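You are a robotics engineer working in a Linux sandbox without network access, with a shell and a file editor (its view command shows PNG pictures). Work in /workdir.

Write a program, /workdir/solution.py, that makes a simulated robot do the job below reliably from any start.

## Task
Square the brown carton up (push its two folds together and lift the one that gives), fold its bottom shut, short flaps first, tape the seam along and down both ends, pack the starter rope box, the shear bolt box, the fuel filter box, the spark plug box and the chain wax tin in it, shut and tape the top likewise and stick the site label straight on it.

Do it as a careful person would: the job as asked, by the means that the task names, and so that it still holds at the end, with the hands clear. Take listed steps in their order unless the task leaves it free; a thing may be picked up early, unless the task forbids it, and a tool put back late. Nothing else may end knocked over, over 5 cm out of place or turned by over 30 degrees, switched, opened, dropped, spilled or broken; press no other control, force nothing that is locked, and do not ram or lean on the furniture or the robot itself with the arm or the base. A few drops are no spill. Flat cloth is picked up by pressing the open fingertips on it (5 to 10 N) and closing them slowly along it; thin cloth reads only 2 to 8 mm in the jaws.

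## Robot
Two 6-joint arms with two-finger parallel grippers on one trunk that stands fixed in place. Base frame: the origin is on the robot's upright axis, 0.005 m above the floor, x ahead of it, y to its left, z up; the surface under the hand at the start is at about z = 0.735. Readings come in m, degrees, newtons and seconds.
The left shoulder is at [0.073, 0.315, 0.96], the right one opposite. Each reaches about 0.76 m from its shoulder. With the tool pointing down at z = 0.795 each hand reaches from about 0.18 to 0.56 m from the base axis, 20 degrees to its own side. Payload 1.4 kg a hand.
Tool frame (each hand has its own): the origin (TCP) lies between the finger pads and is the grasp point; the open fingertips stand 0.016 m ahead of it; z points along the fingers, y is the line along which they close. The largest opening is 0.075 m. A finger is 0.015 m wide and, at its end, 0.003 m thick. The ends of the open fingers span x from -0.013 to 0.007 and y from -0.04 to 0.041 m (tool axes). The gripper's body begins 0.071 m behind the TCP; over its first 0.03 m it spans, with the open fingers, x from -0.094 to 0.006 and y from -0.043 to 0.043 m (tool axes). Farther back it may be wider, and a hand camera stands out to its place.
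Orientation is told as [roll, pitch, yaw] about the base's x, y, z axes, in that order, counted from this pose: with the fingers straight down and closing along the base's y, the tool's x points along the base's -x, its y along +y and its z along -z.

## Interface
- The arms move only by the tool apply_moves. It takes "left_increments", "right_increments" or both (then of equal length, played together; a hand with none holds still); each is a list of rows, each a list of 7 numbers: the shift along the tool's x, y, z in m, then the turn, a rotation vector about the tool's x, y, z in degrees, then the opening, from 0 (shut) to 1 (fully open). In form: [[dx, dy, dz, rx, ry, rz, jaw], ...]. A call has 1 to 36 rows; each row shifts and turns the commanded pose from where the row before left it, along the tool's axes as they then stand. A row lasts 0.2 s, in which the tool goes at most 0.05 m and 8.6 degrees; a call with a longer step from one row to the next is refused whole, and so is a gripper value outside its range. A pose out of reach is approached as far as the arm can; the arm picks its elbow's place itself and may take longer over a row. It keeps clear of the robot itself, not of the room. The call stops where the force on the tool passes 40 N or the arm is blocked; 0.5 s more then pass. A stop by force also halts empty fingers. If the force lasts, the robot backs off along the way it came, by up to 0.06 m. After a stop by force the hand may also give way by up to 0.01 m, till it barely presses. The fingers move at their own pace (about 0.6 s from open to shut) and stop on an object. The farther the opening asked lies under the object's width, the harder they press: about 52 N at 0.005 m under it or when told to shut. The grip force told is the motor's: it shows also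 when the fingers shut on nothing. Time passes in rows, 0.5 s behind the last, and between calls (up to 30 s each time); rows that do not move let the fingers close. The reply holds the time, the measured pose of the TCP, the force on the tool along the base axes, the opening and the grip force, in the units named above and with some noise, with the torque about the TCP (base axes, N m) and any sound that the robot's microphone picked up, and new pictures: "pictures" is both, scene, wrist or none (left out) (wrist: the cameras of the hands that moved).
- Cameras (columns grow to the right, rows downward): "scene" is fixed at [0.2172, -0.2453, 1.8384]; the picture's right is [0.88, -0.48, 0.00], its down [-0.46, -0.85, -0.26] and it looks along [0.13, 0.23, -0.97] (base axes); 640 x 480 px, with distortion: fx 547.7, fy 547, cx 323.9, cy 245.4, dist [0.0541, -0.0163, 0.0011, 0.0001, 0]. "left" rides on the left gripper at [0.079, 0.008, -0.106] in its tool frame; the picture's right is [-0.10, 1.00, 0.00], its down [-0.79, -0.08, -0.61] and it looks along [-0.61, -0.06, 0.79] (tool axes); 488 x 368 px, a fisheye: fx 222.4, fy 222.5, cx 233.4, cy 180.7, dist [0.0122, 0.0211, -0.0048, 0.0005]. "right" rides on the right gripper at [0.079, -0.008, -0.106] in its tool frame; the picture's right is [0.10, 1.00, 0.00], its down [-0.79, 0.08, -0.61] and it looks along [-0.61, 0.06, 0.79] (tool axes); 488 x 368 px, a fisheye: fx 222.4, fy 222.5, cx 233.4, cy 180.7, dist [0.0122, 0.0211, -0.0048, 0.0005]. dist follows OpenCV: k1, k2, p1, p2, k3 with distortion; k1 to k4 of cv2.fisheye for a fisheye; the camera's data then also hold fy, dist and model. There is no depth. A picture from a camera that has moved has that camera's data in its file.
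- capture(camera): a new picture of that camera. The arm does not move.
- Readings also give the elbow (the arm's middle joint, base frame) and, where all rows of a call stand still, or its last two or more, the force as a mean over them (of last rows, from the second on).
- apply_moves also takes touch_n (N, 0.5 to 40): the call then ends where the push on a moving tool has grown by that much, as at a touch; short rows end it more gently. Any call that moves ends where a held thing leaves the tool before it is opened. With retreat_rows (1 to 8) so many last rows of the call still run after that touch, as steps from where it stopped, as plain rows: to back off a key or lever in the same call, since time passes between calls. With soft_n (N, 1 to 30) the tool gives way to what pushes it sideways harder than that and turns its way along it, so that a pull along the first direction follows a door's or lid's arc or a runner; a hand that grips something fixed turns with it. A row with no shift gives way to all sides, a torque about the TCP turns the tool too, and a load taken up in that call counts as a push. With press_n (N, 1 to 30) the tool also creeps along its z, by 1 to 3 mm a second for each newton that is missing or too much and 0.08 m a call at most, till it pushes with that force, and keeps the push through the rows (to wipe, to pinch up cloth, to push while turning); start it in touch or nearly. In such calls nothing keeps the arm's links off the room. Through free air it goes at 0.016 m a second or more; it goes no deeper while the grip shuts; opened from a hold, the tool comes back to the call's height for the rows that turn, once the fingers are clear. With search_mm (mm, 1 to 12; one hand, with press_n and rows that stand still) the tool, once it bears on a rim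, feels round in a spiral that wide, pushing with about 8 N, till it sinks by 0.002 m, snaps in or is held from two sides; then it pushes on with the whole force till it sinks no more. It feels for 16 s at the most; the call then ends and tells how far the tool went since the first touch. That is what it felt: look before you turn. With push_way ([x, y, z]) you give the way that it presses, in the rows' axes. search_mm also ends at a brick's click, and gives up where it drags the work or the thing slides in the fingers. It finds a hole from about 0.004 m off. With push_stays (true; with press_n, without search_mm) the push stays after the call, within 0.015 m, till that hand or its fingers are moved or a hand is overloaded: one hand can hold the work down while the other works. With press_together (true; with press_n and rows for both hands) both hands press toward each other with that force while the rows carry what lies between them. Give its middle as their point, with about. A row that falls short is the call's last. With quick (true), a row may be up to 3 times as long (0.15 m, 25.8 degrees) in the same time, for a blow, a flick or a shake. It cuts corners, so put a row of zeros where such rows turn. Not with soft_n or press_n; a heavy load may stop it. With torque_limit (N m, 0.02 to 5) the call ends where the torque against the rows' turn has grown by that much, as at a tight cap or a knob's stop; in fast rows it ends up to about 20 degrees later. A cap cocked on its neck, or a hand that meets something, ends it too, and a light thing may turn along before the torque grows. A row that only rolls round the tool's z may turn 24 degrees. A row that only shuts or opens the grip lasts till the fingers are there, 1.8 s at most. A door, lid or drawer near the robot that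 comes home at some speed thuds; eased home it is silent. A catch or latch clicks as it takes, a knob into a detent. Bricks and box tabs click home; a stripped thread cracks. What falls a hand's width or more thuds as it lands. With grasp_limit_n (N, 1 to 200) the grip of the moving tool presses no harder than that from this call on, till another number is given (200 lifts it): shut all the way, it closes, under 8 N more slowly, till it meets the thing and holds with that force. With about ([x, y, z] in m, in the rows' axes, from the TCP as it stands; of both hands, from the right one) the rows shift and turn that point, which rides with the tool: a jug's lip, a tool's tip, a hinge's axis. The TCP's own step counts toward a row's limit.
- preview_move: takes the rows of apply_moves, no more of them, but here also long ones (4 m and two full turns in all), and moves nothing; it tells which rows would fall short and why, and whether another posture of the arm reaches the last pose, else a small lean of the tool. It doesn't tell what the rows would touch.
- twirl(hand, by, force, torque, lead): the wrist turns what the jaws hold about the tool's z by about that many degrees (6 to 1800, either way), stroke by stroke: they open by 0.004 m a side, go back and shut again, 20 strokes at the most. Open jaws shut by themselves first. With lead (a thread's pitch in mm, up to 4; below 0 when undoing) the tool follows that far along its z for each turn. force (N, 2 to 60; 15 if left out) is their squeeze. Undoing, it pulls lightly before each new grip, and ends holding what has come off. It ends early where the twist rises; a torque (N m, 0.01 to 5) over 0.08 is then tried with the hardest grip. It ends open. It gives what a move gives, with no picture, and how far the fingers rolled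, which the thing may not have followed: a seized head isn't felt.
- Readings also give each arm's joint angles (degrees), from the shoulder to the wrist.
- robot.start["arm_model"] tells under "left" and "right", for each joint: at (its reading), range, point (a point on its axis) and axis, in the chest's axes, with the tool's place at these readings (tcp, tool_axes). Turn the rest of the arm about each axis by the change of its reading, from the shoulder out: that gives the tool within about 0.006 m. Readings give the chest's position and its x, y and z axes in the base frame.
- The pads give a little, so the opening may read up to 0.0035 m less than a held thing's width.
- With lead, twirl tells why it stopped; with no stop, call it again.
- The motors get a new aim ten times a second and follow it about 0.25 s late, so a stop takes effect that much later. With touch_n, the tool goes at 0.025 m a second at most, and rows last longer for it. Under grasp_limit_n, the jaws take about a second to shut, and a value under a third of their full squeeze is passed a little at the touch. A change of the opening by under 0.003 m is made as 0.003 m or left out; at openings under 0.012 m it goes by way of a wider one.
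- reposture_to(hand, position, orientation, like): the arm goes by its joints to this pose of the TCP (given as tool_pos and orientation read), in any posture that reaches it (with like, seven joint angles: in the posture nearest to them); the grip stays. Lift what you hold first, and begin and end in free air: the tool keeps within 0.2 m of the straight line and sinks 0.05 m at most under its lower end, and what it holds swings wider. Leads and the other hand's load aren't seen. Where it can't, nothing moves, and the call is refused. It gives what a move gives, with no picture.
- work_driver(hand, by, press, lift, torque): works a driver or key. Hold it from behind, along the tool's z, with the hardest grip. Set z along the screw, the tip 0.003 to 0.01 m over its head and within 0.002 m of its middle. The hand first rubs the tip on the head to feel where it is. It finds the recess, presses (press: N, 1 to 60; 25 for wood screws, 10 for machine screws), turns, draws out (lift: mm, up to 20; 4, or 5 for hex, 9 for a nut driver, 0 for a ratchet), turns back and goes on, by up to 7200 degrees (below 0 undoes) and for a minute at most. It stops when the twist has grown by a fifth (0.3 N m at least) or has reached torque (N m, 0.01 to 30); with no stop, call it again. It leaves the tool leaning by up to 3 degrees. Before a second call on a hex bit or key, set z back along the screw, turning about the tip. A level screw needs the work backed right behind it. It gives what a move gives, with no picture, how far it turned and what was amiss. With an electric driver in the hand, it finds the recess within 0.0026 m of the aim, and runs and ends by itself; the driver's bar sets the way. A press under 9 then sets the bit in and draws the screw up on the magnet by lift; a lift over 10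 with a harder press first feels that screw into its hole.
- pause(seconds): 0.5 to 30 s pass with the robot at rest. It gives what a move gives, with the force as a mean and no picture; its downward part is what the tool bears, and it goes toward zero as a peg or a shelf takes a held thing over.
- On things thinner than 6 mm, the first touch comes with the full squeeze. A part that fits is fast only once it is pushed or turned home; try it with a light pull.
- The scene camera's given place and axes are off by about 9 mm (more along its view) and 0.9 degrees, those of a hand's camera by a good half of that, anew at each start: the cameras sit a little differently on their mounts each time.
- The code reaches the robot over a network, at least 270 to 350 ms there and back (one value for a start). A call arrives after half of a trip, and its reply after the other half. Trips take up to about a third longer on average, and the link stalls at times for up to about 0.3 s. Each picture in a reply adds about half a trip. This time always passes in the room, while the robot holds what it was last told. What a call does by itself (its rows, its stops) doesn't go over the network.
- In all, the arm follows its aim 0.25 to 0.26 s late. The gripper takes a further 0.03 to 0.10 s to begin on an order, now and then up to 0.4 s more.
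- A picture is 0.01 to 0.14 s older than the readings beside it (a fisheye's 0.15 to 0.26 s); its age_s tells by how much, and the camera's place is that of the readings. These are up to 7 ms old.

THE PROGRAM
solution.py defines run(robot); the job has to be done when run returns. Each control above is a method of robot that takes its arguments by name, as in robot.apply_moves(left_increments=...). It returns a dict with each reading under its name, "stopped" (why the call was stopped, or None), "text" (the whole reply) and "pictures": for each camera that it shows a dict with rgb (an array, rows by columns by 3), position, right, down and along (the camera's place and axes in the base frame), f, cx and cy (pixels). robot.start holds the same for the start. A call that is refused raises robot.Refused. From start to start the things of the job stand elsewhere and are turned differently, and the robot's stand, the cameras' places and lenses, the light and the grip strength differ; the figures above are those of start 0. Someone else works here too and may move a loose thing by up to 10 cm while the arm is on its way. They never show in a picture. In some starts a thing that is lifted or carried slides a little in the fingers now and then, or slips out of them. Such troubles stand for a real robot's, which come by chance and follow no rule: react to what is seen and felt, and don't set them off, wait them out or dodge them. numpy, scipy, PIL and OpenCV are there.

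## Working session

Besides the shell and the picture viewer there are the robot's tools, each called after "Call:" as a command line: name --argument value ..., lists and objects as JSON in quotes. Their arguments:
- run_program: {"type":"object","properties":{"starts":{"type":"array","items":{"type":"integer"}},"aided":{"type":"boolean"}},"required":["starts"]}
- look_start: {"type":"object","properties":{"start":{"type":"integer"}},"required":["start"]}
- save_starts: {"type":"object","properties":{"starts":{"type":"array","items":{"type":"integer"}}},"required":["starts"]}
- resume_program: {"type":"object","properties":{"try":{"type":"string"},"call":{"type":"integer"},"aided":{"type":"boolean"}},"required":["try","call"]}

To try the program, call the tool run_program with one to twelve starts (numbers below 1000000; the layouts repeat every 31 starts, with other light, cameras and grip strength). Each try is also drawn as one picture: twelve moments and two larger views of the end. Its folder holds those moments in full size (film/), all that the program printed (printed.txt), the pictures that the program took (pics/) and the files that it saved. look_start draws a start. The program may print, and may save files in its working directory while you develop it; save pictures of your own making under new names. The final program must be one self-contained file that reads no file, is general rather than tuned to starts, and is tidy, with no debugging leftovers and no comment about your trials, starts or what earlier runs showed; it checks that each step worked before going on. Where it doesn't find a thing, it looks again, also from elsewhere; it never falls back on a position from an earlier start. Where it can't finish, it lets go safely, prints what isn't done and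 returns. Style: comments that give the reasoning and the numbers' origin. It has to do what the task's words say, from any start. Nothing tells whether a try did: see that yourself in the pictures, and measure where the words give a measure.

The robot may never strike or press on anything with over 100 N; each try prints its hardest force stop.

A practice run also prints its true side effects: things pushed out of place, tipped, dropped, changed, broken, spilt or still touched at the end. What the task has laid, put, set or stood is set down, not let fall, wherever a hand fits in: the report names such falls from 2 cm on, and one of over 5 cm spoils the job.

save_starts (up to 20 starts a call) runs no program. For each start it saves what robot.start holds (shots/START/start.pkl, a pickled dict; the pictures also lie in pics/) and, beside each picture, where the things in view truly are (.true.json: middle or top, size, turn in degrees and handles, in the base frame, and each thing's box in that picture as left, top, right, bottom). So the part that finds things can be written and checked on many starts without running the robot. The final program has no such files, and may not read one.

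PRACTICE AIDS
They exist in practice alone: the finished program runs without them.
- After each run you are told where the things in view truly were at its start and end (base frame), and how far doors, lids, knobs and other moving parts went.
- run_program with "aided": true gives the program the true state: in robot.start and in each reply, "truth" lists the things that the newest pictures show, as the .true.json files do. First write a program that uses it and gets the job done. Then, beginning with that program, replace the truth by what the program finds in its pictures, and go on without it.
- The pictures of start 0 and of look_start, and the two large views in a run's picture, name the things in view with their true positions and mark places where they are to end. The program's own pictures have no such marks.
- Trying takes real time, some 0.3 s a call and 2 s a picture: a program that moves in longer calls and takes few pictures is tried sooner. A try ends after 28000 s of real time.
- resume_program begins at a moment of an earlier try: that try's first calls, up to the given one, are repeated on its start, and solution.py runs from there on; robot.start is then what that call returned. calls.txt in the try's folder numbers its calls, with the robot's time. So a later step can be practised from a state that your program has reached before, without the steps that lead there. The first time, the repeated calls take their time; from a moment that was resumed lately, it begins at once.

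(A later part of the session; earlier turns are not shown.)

```bash
cd /workdir && cat src/g_bench.py src/h_carrying.py src/i_squaring.py
```

```text
# ---------------------------------------------------------------- looking and finding ways

AMPLE = 0.015  # more clearance than this is no better: a hand gets within about 5 mm of its aim
Choice = namedtuple("Choice", "score room option")


def clearance(arm, path, blocks):
    frames = arm.links(arm.joints_for(np.array([aim.pose for aim in path]))[0])
    return distance_to(blocks, arm_balls(frames, arm.gap, arm.load)).min()


def room(arm, path, blocks, load=None):
    """The least clearance along a path of aims; a degree from a joint's stop counts as 1.5 mm.
    Only the fingers and what they hold may touch the table."""
    q, margin = arm.joints_for(np.array([aim.pose for aim in path]))
    if margin.min() < 0:
        return -1.0
    frames = arm.links(q)
    gap = max(arm.gap if aim.gap is None else aim.gap for aim in path)
    return min(0.0015 * margin.min(), (body_balls(frames) @ [0, 0, 1, -1]).min() + 0.005,
               distance_to(blocks, arm_balls(frames, gap, load or arm.load)).min())


def rate(options, room_for):
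    """Of (cost, option) pairs, the one with the most room beyond its cost."""
    chosen = Choice(-1.0, -1.0, None)
    for cost, option in sorted(options, key=lambda pair: pair[0]):
        if AMPLE - cost <= chosen.score:
            break
        spare = min(room_for(option), AMPLE)
        if spare > 0 and spare - cost > chosen.score:
            chosen = Choice(spare - cost, spare, option)
    return chosen


def needed(option, what):
    if option is None:
        raise Failed(f"there is no room to {what}")
    return option


def choose(options, room_for, what):
    return needed(rate(options, room_for).option, what)


def best_path(arm, options, blocks, load=None):
    return rate(options, lambda path: room(arm, path, blocks, load)).option


def best_room(arm, options, blocks, load=None):
    return rate(options, lambda path: room(arm, path, blocks, load)).room


def choose_path(arm, options, blocks, what):
    return needed(best_path(arm, options, blocks), what)


def swept_by(arm, path, load=None):
    return [each for aim in path for each in
            arm_blocks(arm.links(arm.joints_for(aim.pose)[0]), aim.gap or 0, load or arm.load)]


def carried(change, path):
    """A path that has gone along with a thing's change of pose."""
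    return [aim._replace(pose=change @ aim.pose, force=change[:3, :3] @ aim.force) for aim in path]


class Bench(Rig):
    """The robot at its table, with all that lies on it."""

    def __init__(self, robot):
        super().__init__(robot)
        self.table = None
        self.leaflet = Thing("leaflet", "white", LEAFLET_SHEET, LEAFLET_BOXES, range(-30, 31, 10))
        self.carton = Carton()
        self.gun = Gun()
        self.label = Thing("label", "white", LABEL_SHEET, FEEDER_BOXES, range(-60, 61, 10),
                           FEEDER_HEIGHT)
        self.goods = [Good(name, *looks) for name, looks in GOODS.items()]
        self.things = [self.leaflet, self.carton, self.gun, self.label, *self.goods]
        self.loose = [*self.goods, self.gun]
        self.dice = np.random.default_rng(0)

    def obstacles(self, *but):
        return CHEST + [each for thing in self.things if thing not in but for each in thing.blocks()]

    def fixtures(self):
        """What has to stay where it is."""
        return self.obstacles(self.carton, *self.loose)

    def other(self, arm):
        return self.arms[arm is self.left]

    def other_arm(self, arm, aim=None):
        """The other arm as obstacles: where it is, or at an aim."""
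        return swept_by(self.other(arm), [aim or self.other(arm).aim])

    def on_table(self, points):
        """How far points are inside the table's rim."""
        inside = np.asarray(points)[..., :2] - self.table[:2, 3]
        return (TABLE_HALF - np.abs(inside @ self.table[:2, :2])).min(-1)

    def route(self, arm, goal, blocks):
        """Joint angles that lead to an aim round the blocks: the shortest way through poses
        scattered above the straight one, of which only as many legs are checked as need be."""
        blocks = blocks + [block(-2, 2, -2, 2, -1, 0)]
        gap = max(arm.gap, goal.gap or 0)
        ends = np.array([arm.aim.pose, goal.pose])
        q = arm.joints_for(ends)[0]
        near = arm.links(q[0] + (q[1] - q[0]) * self.dice.random((150, 1))
                         + self.dice.normal(0, 15, (150, 6)))[:, -1]
        near[:, 2, 3] += self.dice.uniform(0, 0.3, 150)
        nodes, margin = arm.joints_for(np.vstack([*(shift(z=z) @ ends for z in (0.05, 0.12, 0.2)), near]))
        nodes = np.vstack([q, nodes[margin > 6]])

        def clearance(joints):
            return distance_to(blocks, arm_balls(arm.links(joints), gap, arm.load))

        # A swing keeps 3 cm clear of things, except near its ends where they are closer.
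        spare = clearance(q)

        def clear(joints):
            least = np.minimum(spare - 0.003 + 0.0005 * norm(joints[:, None] - q), 0.03).min(1)
            return clearance(joints) >= least

        nodes = nodes[clear(nodes)]
        cost, checked = norm((nodes[:, None] - nodes) * SWEEP) + 10, set()
        while len(checked) < 300:
            before, chain = dijkstra(cost, indices=0, return_predecessors=True)[1], [1]
            while chain[0] > 0:
                chain.insert(0, before[chain[0]])
            if chain[0] < 0:
                break
            legs = [leg for leg in zip(chain, chain[1:]) if leg not in checked]
            if not legs:
                return nodes[chain[1:]]
            a, b = legs[0]
            checked.add((a, b))
            if not clear(np.linspace(nodes[a], nodes[b], int(cost[a, b] / 4))).all():
                cost[a, b] = cost[b, a] = np.inf
        raise Failed(f"the {arm.name} arm finds no free way")

    def travel(self, goals):
        """Take arms through free air to their aims: together if they stay apart, else in turn."""
        for arm, goal in goals.items():
            if goal.gap is not None:
                arm.aim = arm.aim._replace(gap=goal.gap)
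        if len(goals) == 2:
            ways = eased({arm: self.route(arm, goals[arm], self.obstacles()) for arm in goals})
            left, right = (arm.links(ways[arm]) for arm in self.arms)
            if all(distance_to(arm_blocks(a, OPENING, self.left.load),
                               arm_balls(b, OPENING, self.right.load)) > 0.03
                   for a, b in zip(left, right)):
                self.swing(ways)
                return
        for arm in sorted(goals, key=lambda arm: -room(arm, [goals[arm]], self.other_arm(arm))):
            self.swing(eased({arm: self.route(arm, goals[arm], self.obstacles() + self.other_arm(arm))}))

    def viewpoint(self, arm, point, distance, blocks, aside=0.0):
        """A pose from which a hand's camera, on its own side of a point, looks down at it."""
        way = np.degrees(np.arctan2(*(point - arm.shoulder[:3, 3])[1::-1])) - arm.side * (15 + aside)
        options = []
        for yaw, pitch, further in itertools.product(range(-40, 41, 20), (-10, 5, 20, 35, 50),
                                                     (1, 0.8, 1.2, 1.5)):
            # The middle of what the fingers leave of the picture is 20 degrees off their line.
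            pose = (hand(point, way + yaw, pitch) @ turn(Y, -20) @ shift(z=-distance * further)
                    @ turn(Y, 20) @ shift(*FINGERTIP - arm.mount[:3, 3]))
            options.append(((abs(yaw) + abs(pitch - 25)) / 4000 + abs(further - 1) / 50, Aim(pose)))
        return rate(options, lambda aim: room(arm, [aim], blocks) - 0.015).option

    def views_of(self, point, arms, distance=0.36, aside=0.0):
        goals = {}
        for arm in arms:
            # An arm that stays, or whose pose is chosen already, is in the way of this one.
            beside = self.other_arm(arm, *goals.values()) if goals or len(arms) == 1 else []
            goals[arm] = self.viewpoint(arm, point, distance, self.obstacles() + beside, aside) or arm.aim
        self.travel(goals)
        return self.look(arms)

    def approach(self, paths):
        """Bring hands to the start of their paths. An idle arm that is in the way goes first, if
        it can to where it sees the carton."""
        for arm, path in paths.items():
            idle, swept = self.other(arm), swept_by(arm, path)
            if idle not in paths and clearance(idle, [idle.aim], swept) < 0.05:
                blocks = self.obstacles() + self.other_arm(idle) + [(at, half + 0.05) for at, half in swept]
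                aims = (self.viewpoint(idle, point, 0.36, blocks, 15)
                        for point in np.linspace(self.carton.body[:3, 3], [0.5, 0.45 * idle.side, 0], 4))
                self.travel({idle: next(filter(None, aims), idle.aim)})
        self.travel({arm: path[0] for arm, path in paths.items()})

    def free_for(self, thing):
        """The cells of the ground plan on which to look for a thing: the gun and the leaflet have
        the colours of several others."""
        cells = np.dstack([GROUND, np.zeros(GROUND.shape) + 0.01])[:, :, None]
        alike = [each for other in (self.gun, self.leaflet) if other is not thing
                 for each in other.blocks()]
        return (self.on_table(GROUND) > -0.03) & (distance_to(alike, cells) > 0)

    def seen_in(self, thing, views):
        """Whether the views show a thing, where it was or elsewhere; its pose is then set."""
        return (thing.pose is not None and thing.refit(views)
                or thing.accept(thing.best_fit(views, self.free_for(thing))))

    def find(self, thing, views=()):
        """Locate a thing in the views at hand; failing that, look at it, and then all round."""
        if views and self.seen_in(thing, views):
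            return
        arms = [arm for arm in self.arms if not arm.load.blocks]
        if thing.pose is not None:
            middle = apply(thing.pose, thing.faces.mean((0, 1)))
            nearest = min(arms, key=lambda arm: norm(arm.shoulder[:3, 3] - middle))
            for distance, aside in ((0.38, 0), (0.45, -25)):
                views = self.views_of(middle, arms if thing is self.carton else [nearest], distance, aside)
                if self.seen_in(thing, views):
                    return
        views = []
        for arm in arms:
            for x, y in ((0.45, 0.05), (0.6, 0.3), (0.55, 0.55), (0.35, 0.45)):
                views += self.views_of(np.array([x, y * arm.side, 0]), [arm], 0.4, -15)
        if not self.seen_in(thing, views):
            raise Failed(f"the {thing.name} is nowhere to be seen")

    def reach_for(self, thing, plan):
        """Bring hands to the start of the paths that plan() gives, and return these paths as they
        have to run for where the thing is seen from there: it may have been moved meanwhile."""
        for _ in range(4):
            paths, before = plan(), thing.pose
            self.approach(paths)
            views = self.look(list(paths))
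            if not thing.refit(views):
                self.find(thing, views)
            elif (np.abs(change_of(before, thing.pose)) < [0.012] * 3 + [6] * 3).all():
                return {arm: carried(thing.pose @ inv(before), path) for arm, path in paths.items()}
        raise Failed(f"the {thing.name} is not where the hands expect it")

    def both_reach_for(self, options, what):
        """The same for both hands at the carton, each by the best of its options(arm)."""
        return self.reach_for(self.carton, lambda: {
            arm: choose_path(arm, options(arm), self.obstacles(self.carton), what) for arm in self.arms})

    def survey(self):
        """Look all round, calibrate arms and cameras, and find the table and all that is on it."""
        views = []
        for q in SURVEY:
            self.swing(eased({arm: [q] for arm in self.arms}), gap=0)
            views += self.look()
        points = calibrate(views, self.arms)
        for arm in self.arms:
            arm.grey = balance([view for view in views if view.arm is arm])
        _, x, y, yaw = likely_places(from_above(views, "table", 0), TABLE_TOP, range(-24, 25, 3))[0]
        top = fit(views, lambda v: {"table": apply(nudge(v), TABLE_TOP)}, [x, y, 0, 0, 0, yaw],
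                  [0.05, 0.05, 0.01, 1, 1, 3], FROM_AFAR)
        if top.match < 0.4:
            raise Failed("the table's rim is not to be seen")
        self.table = placed(*top.values[:2], 0, top.values[5])
        for arm in self.arms:
            arm.shoulder = self.table @ inv(nudge(top.values)) @ arm.shoulder
            arm.aim = arm.aim._replace(pose=arm.pose)
        for view in views:
            view.place()
        # Nothing on the table but the leaflet is higher than the feeder.
        high = points[(self.on_table(points) > 0) & (np.abs(points[:, 2] - 0.18) < 0.09)]
        self.leaflet.pose = placed(*np.median(high, axis=0)[:2], 0, yaw) @ shift(-0.09, -0.02)
        for _ in range(3):
            self.leaflet.take(self.leaflet.fit_at(views, *self.leaflet.pose[:2, 3],
                                                  yaw_of(self.leaflet.pose)).values)
        for thing in [thing for thing in self.things[1:] if not self.seen_in(thing, views)]:
            self.find(thing)
        for thing in self.loose:
            thing.arm = self.left if (inv(self.table) @ thing.pose)[1, 3] > 0 else self.right
        self.gun.arm = self.right


# ---------------------------------------------------------------- taking and putting down

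def persist(step, bench, *arguments):
    """Do a step that starts from what it sees; try twice more if it fails."""
    for tries_left in (2, 1, 0):
        try:
            return step(bench, *arguments)
        except Failed as trouble:
            recover(bench)
            if not tries_left:
                raise
            print(f"Once more, since {trouble}.")


def recover(bench):
    """Get both hands into free air, and look for what has slipped out of them."""
    lost = []
    for arm in bench.arms:
        thing = arm.load.thing
        if thing and arm.gap < thing.width - 0.012:
            lost.append(release(arm))
        elif not thing and arm.gap > arm.aim.gap + 0.0015:  # they are shut on a flap
            bench.move({arm: [Aim(arm.pose, 0.03)]}, rest=2)
        ways = [((back + up) / 100, [Aim(shift(z=up) @ arm.pose @ shift(z=-back) @ turn(Y, -pitch))])
                for back, up, pitch in ((0, 0, 0), (0, 0.06, 0), (0.06, 0, 0), (0.05, 0.04, 0),
                                        (0.05, 0.1, 10), (0.05, 0.15, 20))]
        for blocks in (bench.obstacles() + bench.other_arm(arm), CHEST):
            path = best_path(arm, ways, blocks)
            if path:
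                bench.move({arm: path}, speed=0.06)
                break
    for thing in lost:
        bench.find(thing)


def release(arm):
    """Note that an arm's load now lies below where it was held."""
    thing, pose = arm.load.thing, arm.pose @ arm.load.seat
    thing.take([*pose[:2, 3], yaw_of(pose)])
    arm.load = Load()
    return thing


def best_grasp(bench, thing, room_after):
    """The path to a grasp for which room_after(load) says that the thing can be put down."""
    blocks = bench.obstacles(thing)

    def room_for(path):
        spare = room(thing.arm, path, blocks)
        return min(spare, room_after(thing.as_load(path[-1].pose))) if spare > 0 else spare

    return rate(thing.grasps(), room_for).option


def take(bench, thing, room_after=lambda load: AMPLE):
    """Grasp and lift a thing, unless it is held already."""
    arm = thing.arm
    if arm.load.thing is thing:
        return
    path = bench.reach_for(thing, lambda: {
        arm: needed(best_grasp(bench, thing, room_after), f"take the {thing.name}")})[arm]
    bench.move({arm: path}, speed=0.06)
    if norm(arm.miss) < 0.012:
        bench.move({arm: [path[-1]._replace(gap=0)]}, grasp_limit_n=thing.grip)
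    LOG('  take', thing.name, STATE(bench, [arm]))
    if abs(arm.gap - thing.width) > 0.007:
        bench.move({arm: [path[-1]] * 2 + path[::-1]}, speed=0.06)
        raise Failed(f"the grasp missed the {thing.name}")
    thing.home = thing.pose if thing.home is None else thing.home
    arm.load, thing.pose = thing.as_load(arm.pose), None
    bench.move({arm: [Aim(shift(z=0.05) @ path[-1].pose)]}, speed=0.06)


def lowering(pose, load):
    """The path that sets a load down at a pose, with the gap to which the jaws will open."""
    return [Aim(shift(z=height) @ pose @ inv(load.seat), min(load.thing.width + 0.02, OPENING))
            for height in (0.06, 0.01, -0.001)]


def held(path):
    """A path with the jaws left as they are."""
    return [aim._replace(gap=None) for aim in path]


def set_down(bench, arm, path):
    """Follow a path with the jaws shut, open them at its end and go back along it."""
    bench.approach({arm: held(path)})
    bench.move({arm: held(path)}, speed=0.06)
    LOG('  down', STATE(bench, [arm]))
    if arm.gap < arm.load.thing.width - 0.012:
        raise Failed(f"the {arm.load.thing.name} has slipped out")
    thing = release(arm)
    bench.move({arm: [path[-1]] * 2 + path[::-1]}, speed=0.08)
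    bench.find(thing, bench.look([arm]))


def parking_places(bench, thing, keep_out):
    """Free places for a thing; they cost least where it is easily taken again, far from the carton."""
    arm, blocks = thing.arm, bench.obstacles(thing)
    outline = balls_on([block(*box) for box in thing.boxes])
    places = [(max(far - 0.42, 0) / 20 + abs(yaw) / 3e4,
               placed(*arm.shoulder[:2, 3], 0, way * arm.side) @ placed(far, 0, 0, yaw))
              for way in range(-45, 91, 3) for far in np.arange(0.2, 0.63, 0.02) for yaw in (0, -35, 35)]
    around = moved(np.array([pose for _, pose in places]), outline)
    free = ((bench.on_table(around).min(1) > 0.015) & (distance_to(blocks, around) > 0.03)
            & (distance_to(keep_out, around) > 0.025))
    return [(cost + max(0.36 - norm(pose[:3, 3] - bench.carton.pose[:3, 3]), 0) / 50, pose)
            for cost, pose in itertools.compress(places, free)]


def park(bench, thing, keep_out=()):
    """Put a thing aside, clear of some blocks."""
    places, blocks = parking_places(bench, thing, keep_out), bench.obstacles(thing)

    def best_place(load):
        return rate(places, lambda pose: room(thing.arm, lowering(pose, load), blocks, load))

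    take(bench, thing, lambda load: best_place(load).room)
    load = thing.arm.load
    set_down(bench, thing.arm, lowering(needed(best_place(load).option, f"put the {thing.name} aside"), load))


def make_way(bench, keep_out):
    """Put aside the loose things that lie in some blocks."""
    for thing in bench.loose:
        if thing.pose is not None and distance_to(keep_out, balls_on(thing.blocks())) < 0.008:
            LOG('  park', thing.name)
            persist(park, bench, thing, keep_out)


# ---------------------------------------------------------------- squaring the carton up

# The carton lies on one long wall. Its left fold stays on the table; the right one rises. Shut
# fingertips hardly slide on card or table, so they land first, push only then, and follow the card.
FLAT = LONG + SHORT + CARD
# As the tube goes over to the left it is slid to the right, so that it stays above where it lay.
SLIDE = 0.085
# A crease springs back by some 50 degrees: from 135 to about square. The stages give the corner's
# angle, the share of the slide, and how hard the right fold is pushed to the left and down.
SQUARING = [(40, 0, 6.5, 1.5), (55, 0, 4.5, 1.5), (70, 0, 3.5, 1.5), (85, 0.4, 3.5, 2), (100, 1, 3, 2),
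            (107, 1, 3, 7), (120, 1, 2, 8), (137, 1, 1, 8), (137, 1, 1, 8), (120, 1, 0, 3), (100, 1, 0, 0)]


def diagonal(corner):
    """From the left fold's hinge to the right one's."""
    return np.array([LONG + SHORT * cos(corner), 0, SHORT * sin(corner)])


def left_fold(pose, corner=2):
    """A frame on the table under the lying carton's left fold, x to the right and y away."""
    return pose @ shift(-diagonal(corner)[0] / 2)


def off(aim, way, force=NO_FORCE):
    """An aim moved some way; it pushes only if a force is given."""
    return Aim(shift(*way) @ aim.pose, aim.gap, force, aim.at)


def touching(frame, place, attitude, point=FINGERTIP, force=NO_FORCE, gap=0.0):
    """The aim that puts a point of the fingers at a place, all told in a frame."""
    return Aim(frame @ shift(*place - apply(attitude, point)) @ attitude, gap, frame[:3, :3] @ force,
               np.array(point))


def squaring_paths(frame, goal, corner, arm):
    """On the flat carton a push has a lever of only 3 mm to open it, and none at all if it bears on
    the card's outer edges. So each hand pokes its fold with one corner of its tips, tilted such that
    this is as high as the hinge when they stand on the table: 4 mm on the left, 9 mm on the right.
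    The right hand is open, so that its other finger can bear down on the tube once it leans over."""
    stages = [(max(angle, corner), between(frame, goal, share), np.array([push, 0, press]))
              for angle, share, push, press in SQUARING]

    def stopping(pitch, lean):
        def at(there, x, z, force=NO_FORCE):
            return touching(there, [x, 0, z], hand(0 * Z, 103, pitch, lean), [0.006, -0.002, TIP], force)
        # The tips stand on the table while the wall is a ramp; later the hand draws back from it.
        x = -0.004 - CARD * sin(corner)
        return [at(frame, x, 0.08), *[at(frame, x, 0.003)] * 2,
                *(at(there, x, 0.003, push[0] * (X - Z) / 2 - 2 * Z) if angle < 80 else
                  at(there, -0.007 - 0.0022 * max(angle - 100, 0), 0.012, push[0] * X * (angle < 110))
                  for angle, there, push in stages), at(goal, -0.04, 0.07)]

    def pushing(pitch, lean):
        gap = 0.017 / sin(lean) / cos(pitch)  # the upper tip is 17 mm higher than the lower one

        def at(there, angle, x, z=0.0, force=NO_FORCE):
            return touching(there, diagonal(angle) + [x, 0, CARD * (angle < AJAR) + z],
                            hand(0 * Z, 103, pitch, lean), [-0.009, -gap / 2, TIP], force, gap)
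        return [at(frame, corner, 0.012, 0.08), at(frame, corner, 0.007 + 0.012 * (corner > AJAR)),
                at(frame, corner, -0.008 * (corner < AJAR)),
                *(at(there, angle, 0, 0, -push) for angle, there, push in stages),
                at(goal, 80, 0.03, 0.05)]

    if arm.side > 0:
        paths = [stopping(pitch, -44) for pitch in (20, 10, 30, 40)]
    else:
        paths = [pushing(*tilt) for tilt in ((32, 24), (34, 17), (29, 30))]
    return [(k / 1000, path) for k, path in enumerate(paths)]


def sliding_paths(start, end, arm):
    """A fingertip grips the card about three times as well as the table does."""
    for pitch, out in itertools.product((20, 30, 40), (0.15, 0.11)):
        def on(frame, height, force=NO_FORCE):
            return touching(frame, [-out * arm.side, -0.03, 0.013 + height], hand(0 * Z, 90, pitch), force=force)
        drag = 1.2 * unit(change_of(start, end)[:3]) - 2 * Z
        yield (pitch - 20) / 1e4 + (0.15 - out) / 50, [
            on(start, 0.09), on(start, 0), on(start, 0, -2 * Z), on(end, 0, drag), on(end, 0), on(end, 0.07)]


def squaring_options(pose, arm):
    return squaring_paths(left_fold(pose), left_fold(pose) @ shift(SLIDE), 2, arm)


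def place_to_square_up(bench):
    """Where the flat carton should lie for both hands to have room at its folds."""
    carton, blocks = bench.carton, bench.fixtures()
    rim = balls_on([block(*carton.boxes[0])])

    def room_at(pose):
        # The near flaps may hang over the table's edge, but not the walls.
        spare = min(distance_to(blocks, moved(pose, rim)), bench.on_table(moved(pose, rim)).min() + 0.06)
        for arm in bench.arms:
            if spare > 0:
                spare = min(spare, best_room(arm, squaring_options(pose, arm), blocks) - 0.003)
        return spare

    changes = itertools.product((0, -0.02, 0.02, -0.04, 0.04), (0, -0.025, -0.05, -0.075, -0.1, 0.025), (0, -8, 8))
    return choose([(np.hypot(x, y) / 50 + abs(yaw) / 8000 + 0.004 * bool(x or y or yaw),
                    carton.pose @ placed(x, y, 0, yaw)) for x, y, yaw in changes], room_at,
                  "square the carton up")


def make_room(bench):
    """Put aside what lies round the carton, and slide it clear of the feeder and the gun."""
    carton = bench.carton
    for _ in range(4):
        pose = place_to_square_up(bench)
        keep_out = [block(-FLAT / 2, FLAT / 2, -0.3, 0.17, -1, 1, each) for each in (carton.pose, pose)]
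        for arm in bench.arms:
            keep_out += swept_by(arm, choose_path(arm, squaring_options(pose, arm), bench.fixtures(), "square the carton up"))
        make_way(bench, keep_out)
        if np.allclose(pose, carton.pose):
            return
        bench.move(bench.both_reach_for(lambda arm: sliding_paths(carton.pose, pose, arm),
                                        "slide the carton"), speed=0.06)
        carton.pose = pose
        bench.find(carton, bench.look())


def break_open(bench, stop, poke):
    """Push the flat carton's folds together and lift the right one. The card first comes up as one
    stiff plate, and gives at 12 to 20 N. Tells whether it did."""
    left, right = bench.arms
    way = bench.carton.pose[:3, :3]
    bench.move({arm: [arm.aim._replace(force=-3.5 * Z)] for arm in bench.arms})
    poke = off(poke, (right.pose - right.aim.pose)[2, 3] * Z, way @ [-2, 0, -1])
    bench.move({right: [poke]}, speed=0.02)

    def squeeze(*stages):
        """The left tips bear on the table, whose friction takes half the push."""
        bench.move({left: [stop._replace(force=way @ (force * (X - Z) / 2 - 2 * Z)) for _, force in stages],
                    right: [off(poke, way @ (fold - flat), -force * way @ unit(fold))
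                            for fold, force in stages]}, speed=0.05)
        return norm(left.tip - right.tip)

    flat = diagonal(2)
    raised = unit(diagonal(36)) * norm(flat)
    rigid = squeeze((flat, 6), (raised, 7))
    gave = any(squeeze((raised, force)) < rigid - 0.008 for force in range(11, 27, 3))
    LOG('gave', gave, norm(bench.right.aim.force), STATE(bench))
    if not gave:
        squeeze((raised, 7), (flat, 6), (flat, 0))
    return gave


def square_up(bench):
    """Open the tube, and bend it so far past square that it springs back to square."""
    carton = bench.carton
    goal = left_fold(carton.pose, carton.corner) @ shift(SLIDE * (carton.corner < 45))
    for _ in range(4):
        paths = bench.both_reach_for(
            lambda arm: squaring_paths(left_fold(carton.pose, carton.corner), goal, carton.corner, arm),
            "square the carton up")
        bench.move({arm: path[:2] for arm, path in paths.items()}, speed=0.06)
        if carton.corner > AJAR or break_open(bench, *(path[2] for path in paths.values())):
            bench.move({arm: path[2 + (carton.corner < AJAR):] for arm, path in paths.items()}, speed=0.06)
            carton.corner, carton.pose = 85, goal @ shift(diagonal(85)[0] / 2)
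        else:
            bench.move({arm: path[1::-1] for arm, path in paths.items()}, speed=0.06)
        bench.find(carton, bench.look())
        if carton.corner > 77:
            return
    raise Failed("the carton does not stay square")
```

```bash
cd /workdir && cat src/j_spots.py src/k_flaps.py src/z_run.py /tmp/src_old9/k_taping.py /tmp/src_old9/l_packing.py
```

```text
# ---------------------------------------------------------------- moving the carton

# Each piece of work wants the carton at a spot of its own: with its long side pointing away from
# the robot, or across. A need is an arm's choice of paths for that work, in the carton's frame.
LENGTHWISE, CROSSWISE = 0, -90
Need = namedtuple("Need", "arm options load", defaults=(Load(),))
MOVE_COST = 0.006  # so much more room is worth moving the carton for


def turned_to(pose, yaw, period=180):
    """Of the poses that differ by half turns, or by quarter turns, the one nearest to a yaw."""
    return pose @ turn(Z, period * round((yaw - yaw_of(pose)) / period))


def ahead(pose):
    return turned_to(pose, 0, 90)


def options_at(spot, need):
    return [(cost, carried(spot, path)) for cost, path in need.options]


def room_at(spot, needs, blocks):
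    spare = AMPLE
    for need in needs:
        if spare > 0:
            spare = min(spare, best_room(need.arm, options_at(spot, need), blocks, need.load))
    return spare


def space_for(bench, spot, needs):
    """The blocks that the arms sweep for some needs."""
    return [each for need in needs for each in swept_by(
        need.arm, best_path(need.arm, options_at(spot, need), bench.fixtures(), need.load) or [], need.load)]


def hull(carton, pose, margin):
    at, half = block(*carton.boxes[0], pose)
    return at, half + margin


def standing_room(bench, carton, poses, keep_free=(), overhang=0.02):
    """The room round the carton at each of some poses; it may overhang the table by a little."""
    around = moved(np.array(poses), balls_on([block(*carton.boxes[0])]))
    return np.minimum(distance_to([*bench.fixtures(), *keep_free], around) - 0.005,
                      bench.on_table(around).min(1) + overhang)


def spots_for(bench, carton, yaw, keep_free=()):
    """Where the carton can stand. A spot costs more the farther off and the tighter it is, and for
    each loose thing that lies there."""
    spots = np.array([placed(x, y, 0, yaw + turned) for x in np.arange(0.28, 0.57, 0.02)
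                      for y in np.arange(-0.3, 0.31, 0.025) for turned in range(-36, 37, 6)])
    spare = standing_room(bench, carton, spots, keep_free)
    spots, spare = spots[spare > 0.005], spare[spare > 0.005]
    costs = (np.maximum(AMPLE - spare, 0) + norm((spots - carton.pose)[:, :3, 3]) / 60
             + np.abs(wrap(yaw_of(spots) - yaw)) / 3e4)
    for thing in bench.loose:
        if thing.pose is not None:
            costs += 0.002 * (distance_to([hull(carton, np.eye(4), 0.05)],
                                          moved(inv(spots), balls_on(thing.blocks()))) < 0)
    return list(zip(costs, spots))


def tipping_paths(carton, goal, arm):
    """Two fingertips hold the carton by its side walls, nearer than its middle, so that its own
    weight swings it over. It rolls as if on its far edge, which is meanwhile carried to the goal.
    The bare tube folds up again at the least push, but stands much the other way: so the right
    fingertip is put higher than the left one."""
    start = ahead(carton.pose)
    far, wide, _ = apply(inv(start) @ carton.pose, carton.faces).max((0, 1))
    middle, bare = carton.body[2, 3], wide > LONG / 2
    wide -= SHORT / 2 * abs(cos(carton.corner)) * bare
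    # The carton's angle, its lift, the squeeze, and how far the fingertips are off its walls.
    stages = [(0, 0.07, 0, 0.05), (0, 0, 0, 0.02), (0, 0, 0, 0), (0, 0, 11, 0),
              *((angle, 0.02, 11, 0) for angle in np.linspace(8, 72, 7)), (78, 0.002, 11, 0),
              (90, -0.001, 8, 0), (90, -0.001, 0, 0), (90, 0, 0, 0.03), (90, 0.04, 0, 0.06)]
    tips = [shift(z=lift) @ between(start @ shift(far), goal @ shift(-middle), np.interp(angle, [8, 65], [0, 1]))
            @ shift(*apply(turn(Y, angle), [-far - 0.03, arm.side * (wide + 0.002 + out),
                                            middle - arm.side * 0.007 * bare]))
            for angle, lift, _, out in stages]
    for first, last, lean in itertools.product((60, 45, 30), (-18, -5, 10), (50, 56, 44)):
        yield (78 + last - first) / 1e4 + abs(lean - 50) / 3000, [
            Aim(tip @ hand(0 * Z, 0, np.interp(angle, [0, 80], [first, last]), -arm.side * lean), 0,
                -arm.side * force * tip[:3, 1] + 0.5 * Z * (lift > 0))
            for tip, (angle, lift, force, _) in zip(tips, stages)]


def tip_over(bench, yaw, needs=()):
    """Roll the carton a quarter turn away from the robot, to a spot that suits some needs."""
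    carton, blocks = bench.carton, bench.fixtures()

    def tipping(spot):
        return (Need(arm, list(tipping_paths(carton, ahead(spot), arm))) for arm in bench.arms)

    def room_for(spot):
        spare = room_at(spot, needs, blocks)
        return min(spare, room_at(np.eye(4), tipping(spot), blocks)) if spare > 0 else spare

    tipped = carton.tipped(ahead(carton.pose))
    spots = [(cost + abs(change[5]) / 1e4, spot) for cost, spot in spots_for(bench, tipped, yaw)
             for change in [change_of(ahead(carton.pose), ahead(spot))]
             if norm(change[:2]) < 0.15 and abs(change[5]) < 20]
    spot = choose(spots, room_for, "tip the carton")
    make_way(bench, [hull(carton, carton.pose, 0.02), hull(tipped, spot, 0.04),
                     *space_for(bench, np.eye(4), tipping(spot))])
    paths = bench.both_reach_for(lambda arm: tipping_paths(carton, ahead(spot), arm), "tip the carton")
    try:
        bench.move(paths, speed=0.08)
    except Failed as trouble:
        print(f"While tipping the carton, {trouble}.")
        recover(bench)
    before, after = carton.at(carton.pose), carton.tipped(ahead(spot))
    carton.become(after)
    views = bench.views_of(carton.body[:3, 3], bench.arms)
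    carton.become(max((after, before), key=lambda state: state.best_fit(views, bench.free_for(carton)).match))
    bench.find(carton, views)
    if not np.allclose(carton.tilt, after.tilt):
        raise Failed("the carton did not tip over")


def way_to(bench, goal):
    """Poses that lead the standing carton to a goal, if need be in a bow round what is fixed."""
    carton, shares = bench.carton, np.linspace(0, 1, 9)
    straight = [between(carton.pose, goal, share) for share in shares]
    ways = [(np.hypot(x, y) / 20, [shift(x * sin(180 * share), y * sin(180 * share)) @ pose
                                   for share, pose in zip(shares, straight)])
            for x, y in itertools.product((0, -0.025, 0.025, -0.05, 0.05), repeat=2)]
    return rate(ways, lambda way: standing_room(bench, carton, way[1:], overhang=0.07).min() + 0.005).option


def turning_paths(tops):
    """A hand pinches an upright long flap and takes the carton's top through some poses."""
    for side, along, back, pitch in itertools.product((1, -1), (0, 0.03, -0.03), (0, 180), (25, 10, 40)):
        grasp = hand([along, side * (SHORT + CARD) / 2, 0.04], back, pitch)
        first, last = tops[0] @ grasp, tops[-1] @ grasp
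        yield abs(along) / 20 + abs(pitch - 25) / 1e4, [
            Aim(shift(z=0.09) @ first, 0.04), Aim(first, 0.04),
            *(Aim(shift(z=0.004) @ top @ grasp, 0) for top in tops),
            Aim(last, 0), *[Aim(last, 0.04)] * 3, Aim(shift(z=0.08) @ last, 0.04)]


def drag_toward(bench, goal):
    """Take the standing carton by a long flap, as far toward a goal as one grasp will go."""
    carton = bench.carton
    ways = list(filter(None, (way_to(bench, goal @ turn(Z, half)) for half in (0, 180))))

    def best(blocks):
        options = [(cost + abs(change_of(way[0], way[-1])[5]) / 1e4 + extra, (arm, path, way[:count]))
                   for way in ways for count, extra in ((9, 0), (7, 0.01), (5, 0.011), (3, 0.02))
                   for cost, path in turning_paths([pose @ shift(z=carton.top[2, 3])
                                                    for pose in [carton.pose, *way[1:count]]])
                   for arm in bench.arms]
        return choose(options, lambda option: room(*option[:2], blocks), "turn the carton")

    arm, path, way = best(bench.fixtures())
    ways = [way]
    make_way(bench, [hull(carton, pose, 0.015) for pose in way] + [hull(carton, goal, 0.045)])
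    (arm, path), = bench.reach_for(carton, lambda: dict([best(bench.obstacles(carton))[:2]])).items()
    bench.move({arm: path[:2]}, speed=0.08)
    bench.move({arm: [path[1]._replace(gap=0)]}, grasp_limit_n=30)
    if not 0.001 < arm.gap < 2 * CARD:
        raise Failed("the fingers missed the flap")
    try:
        bench.move({arm: path[2:]}, speed=0.08)
    finally:
        carton.pose = upright(arm.pose @ inv(path[1].pose) @ carton.pose)
    bench.find(carton, bench.look())


def bring(bench, yaw, needs, later=(), keep_free=()):
    """Get the standing carton to a spot that suits some needs, and if it can later ones too."""
    carton, blocks = bench.carton, bench.fixtures()

    def room_for(spot):
        spare = room_at(spot, needs, blocks)
        return min(spare, max(room_at(spot, later, blocks), 0) + 0.008) if spare > 0.008 else spare

    for moves in range(6):
        here = turned_to(carton.pose, yaw)
        spots = [(cost + MOVE_COST * (1 + moves / 2), spot)
                 for cost, spot in spots_for(bench, carton, yaw, keep_free)]
        if abs(wrap(yaw_of(here) - yaw)) < 42 and standing_room(bench, carton, [here], keep_free)[0] > -0.005:
            spots.append((0, here))
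        spot = choose(spots, room_for, "work at the carton")
        LOG('  spot', spot[:2, 3], int(yaw_of(spot)), room_for(spot), 'here' if spot is here else '')
        if spot is here:
            return make_way(bench, space_for(bench, here, needs))
        drag_toward(bench, spot)
    raise Failed("the carton does not get to where the hands can work at it")


# ---------------------------------------------------------------- folding the flaps

WAY_BACK = 6  # so many of a path's last aims let the flap rise again


def on_flap(top, arm, half, angle, force, pitch, yaw, out=0.0):
    """A fingertip 55 mm up the outer face of the flap on an arm's side, pushing square to it."""
    flap = top @ shift(y=arm.side * half) @ turn(X, arm.side * angle)
    tip = apply(flap, [0, arm.side * (CARD + out + 0.0075 * abs(cos(pitch + angle))), 0.054])
    return Aim(hand(tip, yaw_of(top) - arm.side * yaw, pitch), 0, -arm.side * force * flap[:3, 1])


def short_flap_paths(top, arm):
    """Bent right down into the carton, the short flaps spring back to level. The hands lean out
    so far that they clear each other."""
    for yaw in (88, 80):
        def at(angle, force, out=0.0):
            pitch = np.interp(angle, [30, 90, 140, 170], [40, 36, 23, 10])
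            return on_flap(top @ shift(z=-CARD), arm, LONG / 2, angle, force, pitch, yaw, out)
        yield (88 - yaw) / 2000, [
            off(at(0, 0, 0.06), 0.05 * Z), at(0, 0, 0.02), at(0, 0),
            *(at(angle, min(1 + angle / 12, 4.5)) for angle in range(10, 171, 20)),
            at(150, 1), at(125, 0), at(100, 0), at(75, 0), at(40, 0, 0.03), at(0, 0, 0.03)]


def long_flap_paths(top, arm):
    for yaw in (75, 90, 60):
        def at(angle, force, out=0.0):
            return on_flap(top, arm, SHORT / 2, angle, force, np.interp(angle, [45, 80], [40, 50]), yaw, out)
        yield abs(yaw - 75) / 5000, [
            off(at(0, 0, 0.06), 0.05 * Z), at(0, 0, 0.02), at(0, 0),
            *(at(angle, min(2 + angle / 6, 8)) for angle in range(10, 91, 10)), at(90, 10),
            at(75, 2), at(65, 0), at(55, 0), at(40, 0, 0.03), at(20, 0, 0.04), at(0, 0, 0.05)]


def short_flap_needs(bench, height):
    return [Need(arm, list(short_flap_paths(placed(0, 0, height, 90), arm))) for arm in bench.arms]


def long_flap_needs(bench, height):
    return [Need(arm, list(long_flap_paths(shift(z=height), arm))) for arm in bench.arms]


def fold_flaps(bench, paths_for, which, angle):
    """Fold the flaps on both sides. Held down for some seconds, a crease springs back less."""
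    carton = bench.carton
    paths = bench.both_reach_for(lambda arm: paths_for(ahead(carton.top), arm), "fold the flaps")
    bench.move({arm: path[:-WAY_BACK] for arm, path in paths.items()}, speed=0.055, rest=25)
    short_by = max(arm.miss[2] for arm in bench.arms)
    LOG('  folded', STATE(bench), TRUE())
    bench.move({arm: path[-WAY_BACK:] for arm, path in paths.items()}, speed=0.06)
    carton.flaps[which] = angle
    bench.find(carton, bench.look())
    if short_by > 0.025 or carton.flaps[which].min() < angle - 20:
        raise Failed("the flaps did not go down")


# ---------------------------------------------------------------- the job

STEPS = [("look round", Bench.survey),
         ("make room", make_room),
         ("square the carton up", square_up),
         ("tip", lambda b: tip_over(b, placed(.38, -.1, 0, -5))),
         ("short", fold_short_flaps),
         ("turn", lambda b: turn_to(b, placed(.435, -.11, 0, 4))),
         ("long", fold_long_flaps),
         ("gun", take_gun),
         ("tape", tape_seam),
         ("gun back", return_gun),
         ("flip1", lambda b: tip_over(b, placed(.42, -.105, 0, 2))),
         ("flip2", lambda b: tip_over(b, placed(.40, -.11, 0, 2))),
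         ("turn", lambda b: turn_to(b, placed(.31, -.02, 0, -85))),
         *[("pack", lambda b, k=k: persist(pack, b, b.goods[k])) for k in range(5)],
         ("short", fold_short_flaps),
         ("turn", lambda b: turn_to(b, placed(.45, -.09, 0, 10))),
         ("long", fold_long_flaps),
         ("gun", take_gun),
         ("tape", tape_seam),
         ("gun back", return_gun),
         ]


def run(robot):
    bench = Bench(robot)
    for name, step in STEPS:
        step(bench)


# ---------------------------------------------------------------- taping

TAB = 0.046  # the leaflet shows the tape about this far down each end


def gun_grasps(gun):
    """Across the handle, just behind the roll. Any more pitch would put the camera on the handle."""
    for pitch in (34, 28, 20, 10, 0):
        pose = gun.pose @ hand([-0.04 - 0.0012 * max(25 - pitch, 0), HANDLE_Y, -0.015], 0, pitch)
        yield (34 - pitch) / 3000, [Aim(shift(z=height) @ pose, 0.05) for height in (0.1, 0.05, 0)]


Stroke = namedtuple("Stroke", "start far_wall onto_top first_part along round_edge near_wall cut away")
# The gun's slant from the upright has to keep its side plate off the far edge, which a skew helps,
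# and its blade and roll off the near one. With cost: the slants at both walls, and the skew.
GUN_TILTS = [((far - 12) / 1500 + (48 - near) / 2000, (far, near, skew))
             for far, skew in ((12, 8), (15, 11), (18, 14)) for near in (48, 43)]


def stroke_for(top, seat, far, near, skew):
    """The roller's way up the far wall, along the seam and down the near wall, where the gun is
    tilted until the blade bites. Pushing round a corner, it would slip back; so it goes free there."""
    def at(x, z, slant, yaw=0.0, push=(0, 0)):
        attitude = turn(Z, yaw) @ turn(X, 90) @ turn(Z, slant - 90) @ inv(seat)
        return touching(top, [x, 0, z], attitude, apply(seat, ROLLER), [push[0], 0, push[1]], None)

    wall, level = LONG / 2 + CARD + ROLLER_RADIUS, CARD + ROLLER_RADIUS - 0.002
    return Stroke(
        [at(wall + 0.01, 0.07, 24, -skew), at(wall + 0.016, 0, far + 6, -skew),
         at(wall + 0.014, -TAB, far + 3, -skew), at(wall - 0.002, -TAB, far, -skew),
         *[at(wall - 0.002, -TAB, far, -skew, (-6.5, 0))] * 2],
        [at(wall - 0.002, -0.025, far + 1, -skew, (-6.5, 0)), at(wall - 0.002, -0.005, far + 5, -skew, (-6, 0)),
         at(wall, 0.006, far + 6, -skew / 2), at(wall, level + 0.012, 22)],
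        [at(0.099, level + 0.012, 22), at(0.098, level, 22), *[at(0.098, level, 22, 0, (0, -5))] * 2],
        [at(0.055, level, 22, 0, (0, -10))],
        [at(-0.095, level, near, 0, (0, -10))],
        [at(-0.104, level, near, 0, (0, -8)), at(-0.104, level, near),
         at(-wall - 0.01, level + 0.004, near), at(-wall - 0.01, -0.018, near),
         *[at(-wall, -0.018, near, 0, (2, 0))] * 2],
        [at(-wall, -0.012, near, 0, (4.5, 0)), at(-wall, -TAB, near, 0, (5, 0))],
        [at(-wall, -TAB, 34, 0, (5, 0)), at(-wall - 0.005, -TAB - 0.003, 22, 0, (4, 0))],
        [at(-wall - 0.005, -TAB, 22), at(-wall - 0.03, -TAB, 22), at(-wall - 0.03, 0.06, 22)])


def gun_tilt(bench, top, seat, blocks):
    return rate(GUN_TILTS, lambda tilt: room(bench.right, sum(stroke_for(top, seat, *tilt), []), blocks))


def shutting_paths(top):
    """The open fingers land on both long flaps and close as they press them down."""
    for yaw, pitch in itertools.product((-40, -30, -50), (40, 32, 48)):
        def at(angle, force, height=0.0):
            y, z = apply(turn(X, angle), [0, CARD, 0.06])[1:]
            gap = min((SHORT + 2 * y - 0.003) / cos(yaw), OPENING)
            return touching(top, [-0.04, 0, z + height - 0.003], hand(0 * Z, yaw, pitch), [0.006, 0, TIP], -force * Z, gap)
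        yield (abs(yaw + 40) + abs(pitch - 40)) / 5000, [
            at(48, 0, 0.05), at(48, 0), *(at(angle, (angle - 48) / 4) for angle in range(55, 91, 7)), at(90, 17)]


def steadying_paths(top):
    """A fingertip bears on the taped part of the left flap."""
    for yaw, pitch in itertools.product((-75, -60, -90, -45), (38, 48, 28)):
        def at(height, force=0):
            return touching(top, [0.04, 0.045, CARD + height - 0.003], hand(0 * Z, yaw, pitch), [0.006, 0, TIP], -force * Z)
        yield (abs(yaw + 75) + abs(pitch - 38)) / 5000, [off(at(0.05), 0.05 * top[:3, 1]), at(0.02), at(0), at(0, 12)]


def take_gun(bench):
    arm, gun = bench.right, bench.gun

    def plan():
        gun.home = gun.pose
        return choose_path(arm, gun_grasps(gun), bench.obstacles(gun), "take the tape gun")

    take(bench, arm, gun, plan, 0.022, 200)


def tape_seam(bench):
    left, right = bench.arms
    carton = bench.carton
    top, seat, blocks = ahead(carton.top), right.load.seat, bench.obstacles(carton)
    tilt = gun_tilt(bench, top, seat, blocks).option
    shut = choose_path(left, shutting_paths(top), blocks, "hold the flaps shut")
    steady = choose_path(left, steadying_paths(top), blocks, "hold the carton")

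    def roll(*parts, feel=0 * Z):
        """Do parts of the stroke. Where they end against the carton, that tells its place."""
        nonlocal top
        stroke = stroke_for(top, seat, *tilt)
        reply = bench.move({right: [aim for part in parts for aim in getattr(stroke, part)]}, speed=0.045)
        LOG(parts, reply["heard"], STATE(bench), TRUE())
        top = top @ shift(*feel * (right.miss @ top[:3, :3]))
        return reply["heard"]

    bench.travel({left: shut[0], right: stroke_for(top, seat, *tilt).start[0]})
    bench.move({left: shut}, speed=0.05)
    top = shift(*left.miss[:2]) @ top
    roll("start", feel=X)
    roll("far_wall")
    roll("onto_top", feel=Z)
    roll("first_part")
    bench.move({left: [off(shut[-1], 0 * Z), off(shut[-1], 0.03 * Z), off(shut[-1], 0.05 * Z + 0.1 * top[:3, 1]), steady[0]]})
    roll("along")
    bench.move({left: steady}, speed=0.06)
    roll("round_edge", feel=X)
    roll("near_wall")
    roll("cut", "away")
    bench.move({left: steady[::-1]})
    carton.flaps[:4], carton.taped = 90, True


def return_gun(bench):
    arm, gun = bench.right, bench.gun
    set_down(bench, arm, gun, lowering(gun.home, arm.load, 0.05))
    bench.find(gun, bench.look([arm]))


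# ---------------------------------------------------------------- packing

# The short flaps sweep both ends of the carton, so everything goes lengthwise into its middle: the
# bolts on the rope at the far wall, the tin on the filter, the plug at the near wall. For each: its
# place across the carton, the height of its foot, and the lean that keeps the wedge of the fingers
# off what is beside them. A leaning box is set on one edge and settles as the jaws open.
SLOTS = {"starter rope box": (0.044, 0, 22), "shear bolt box": (0.049, 0.024, 21),
         "fuel filter box": (-0.009, 0, 5), "spark plug box": (-0.06, 0.004, -22),
         "chain wax tin": (-0.011, 0.038, -5)}
FLOOR = 1.5 * CARD  # one layer of flaps in the middle, two at the ends


def crosswise(carton):
    """The carton's frame, turned so that its y points away from the robot."""
    return carton.pose @ turn(Z, 180 * (carton.pose[0, 1] < 0))


def packing_paths(carton, good, load):
    """Down through the middle of the carton, and over to the thing's place only near the end.
    High up, the wrist cannot point straight down."""
    across, foot, lean = SLOTS[good.name]
    foot += FLOOR + good.size[1] / 2 * abs(sin(lean))
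    for half, along in itertools.product((0, 180), (0, -0.003, 0.003, -0.006, 0.006)):
        yield abs(along) / 2, [
            Aim(crosswise(carton) @ shift(along, across * share, foot + height) @ turn(X, lean * share)
                @ turn(Z, half) @ inv(load.seat) @ turn(Y, -pitch), good.size[1] + 0.009)
            for height, share, pitch in ((0.21 - foot, 0, 20), (0.11 - foot, 0, 7), (0.045, 1, 0),
                                         (0.008, 1, 0), (0, 1, 0))]


def packing_room(bench, arm, path, load):
    """The upright flaps give way, so the hand may brush them."""
    return min(room(arm, path, bench.fixtures(), load), room(arm, path, bench.carton.blocks(), load) + 0.005)


def pack(bench, good):
    arm, carton = bench.right if good.round else bench.left, bench.carton

    def best_for(load):
        return rate(packing_paths(carton, good, load), lambda path: packing_room(bench, arm, path, load))

    take_good(bench, arm, good, lambda load: best_for(load).score if abs(load.seat[1, 1]) > 0.999 else -1)
    path, before = best_for(arm.load).option, carton.pose
    bench.approach({arm: [Aim(aim.pose) for aim in path]})
    carton.refit(bench.look())
    good.height = FLOOR + SLOTS[good.name][1]
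    set_down(bench, arm, good, carried(carton.pose @ inv(before), path))
    good.refit(bench.look([arm]))
    LOG(INSIDE(bench))
    good.pose = None


def pack_all(bench):
    for good in bench.goods:
        pack(bench, good)
```

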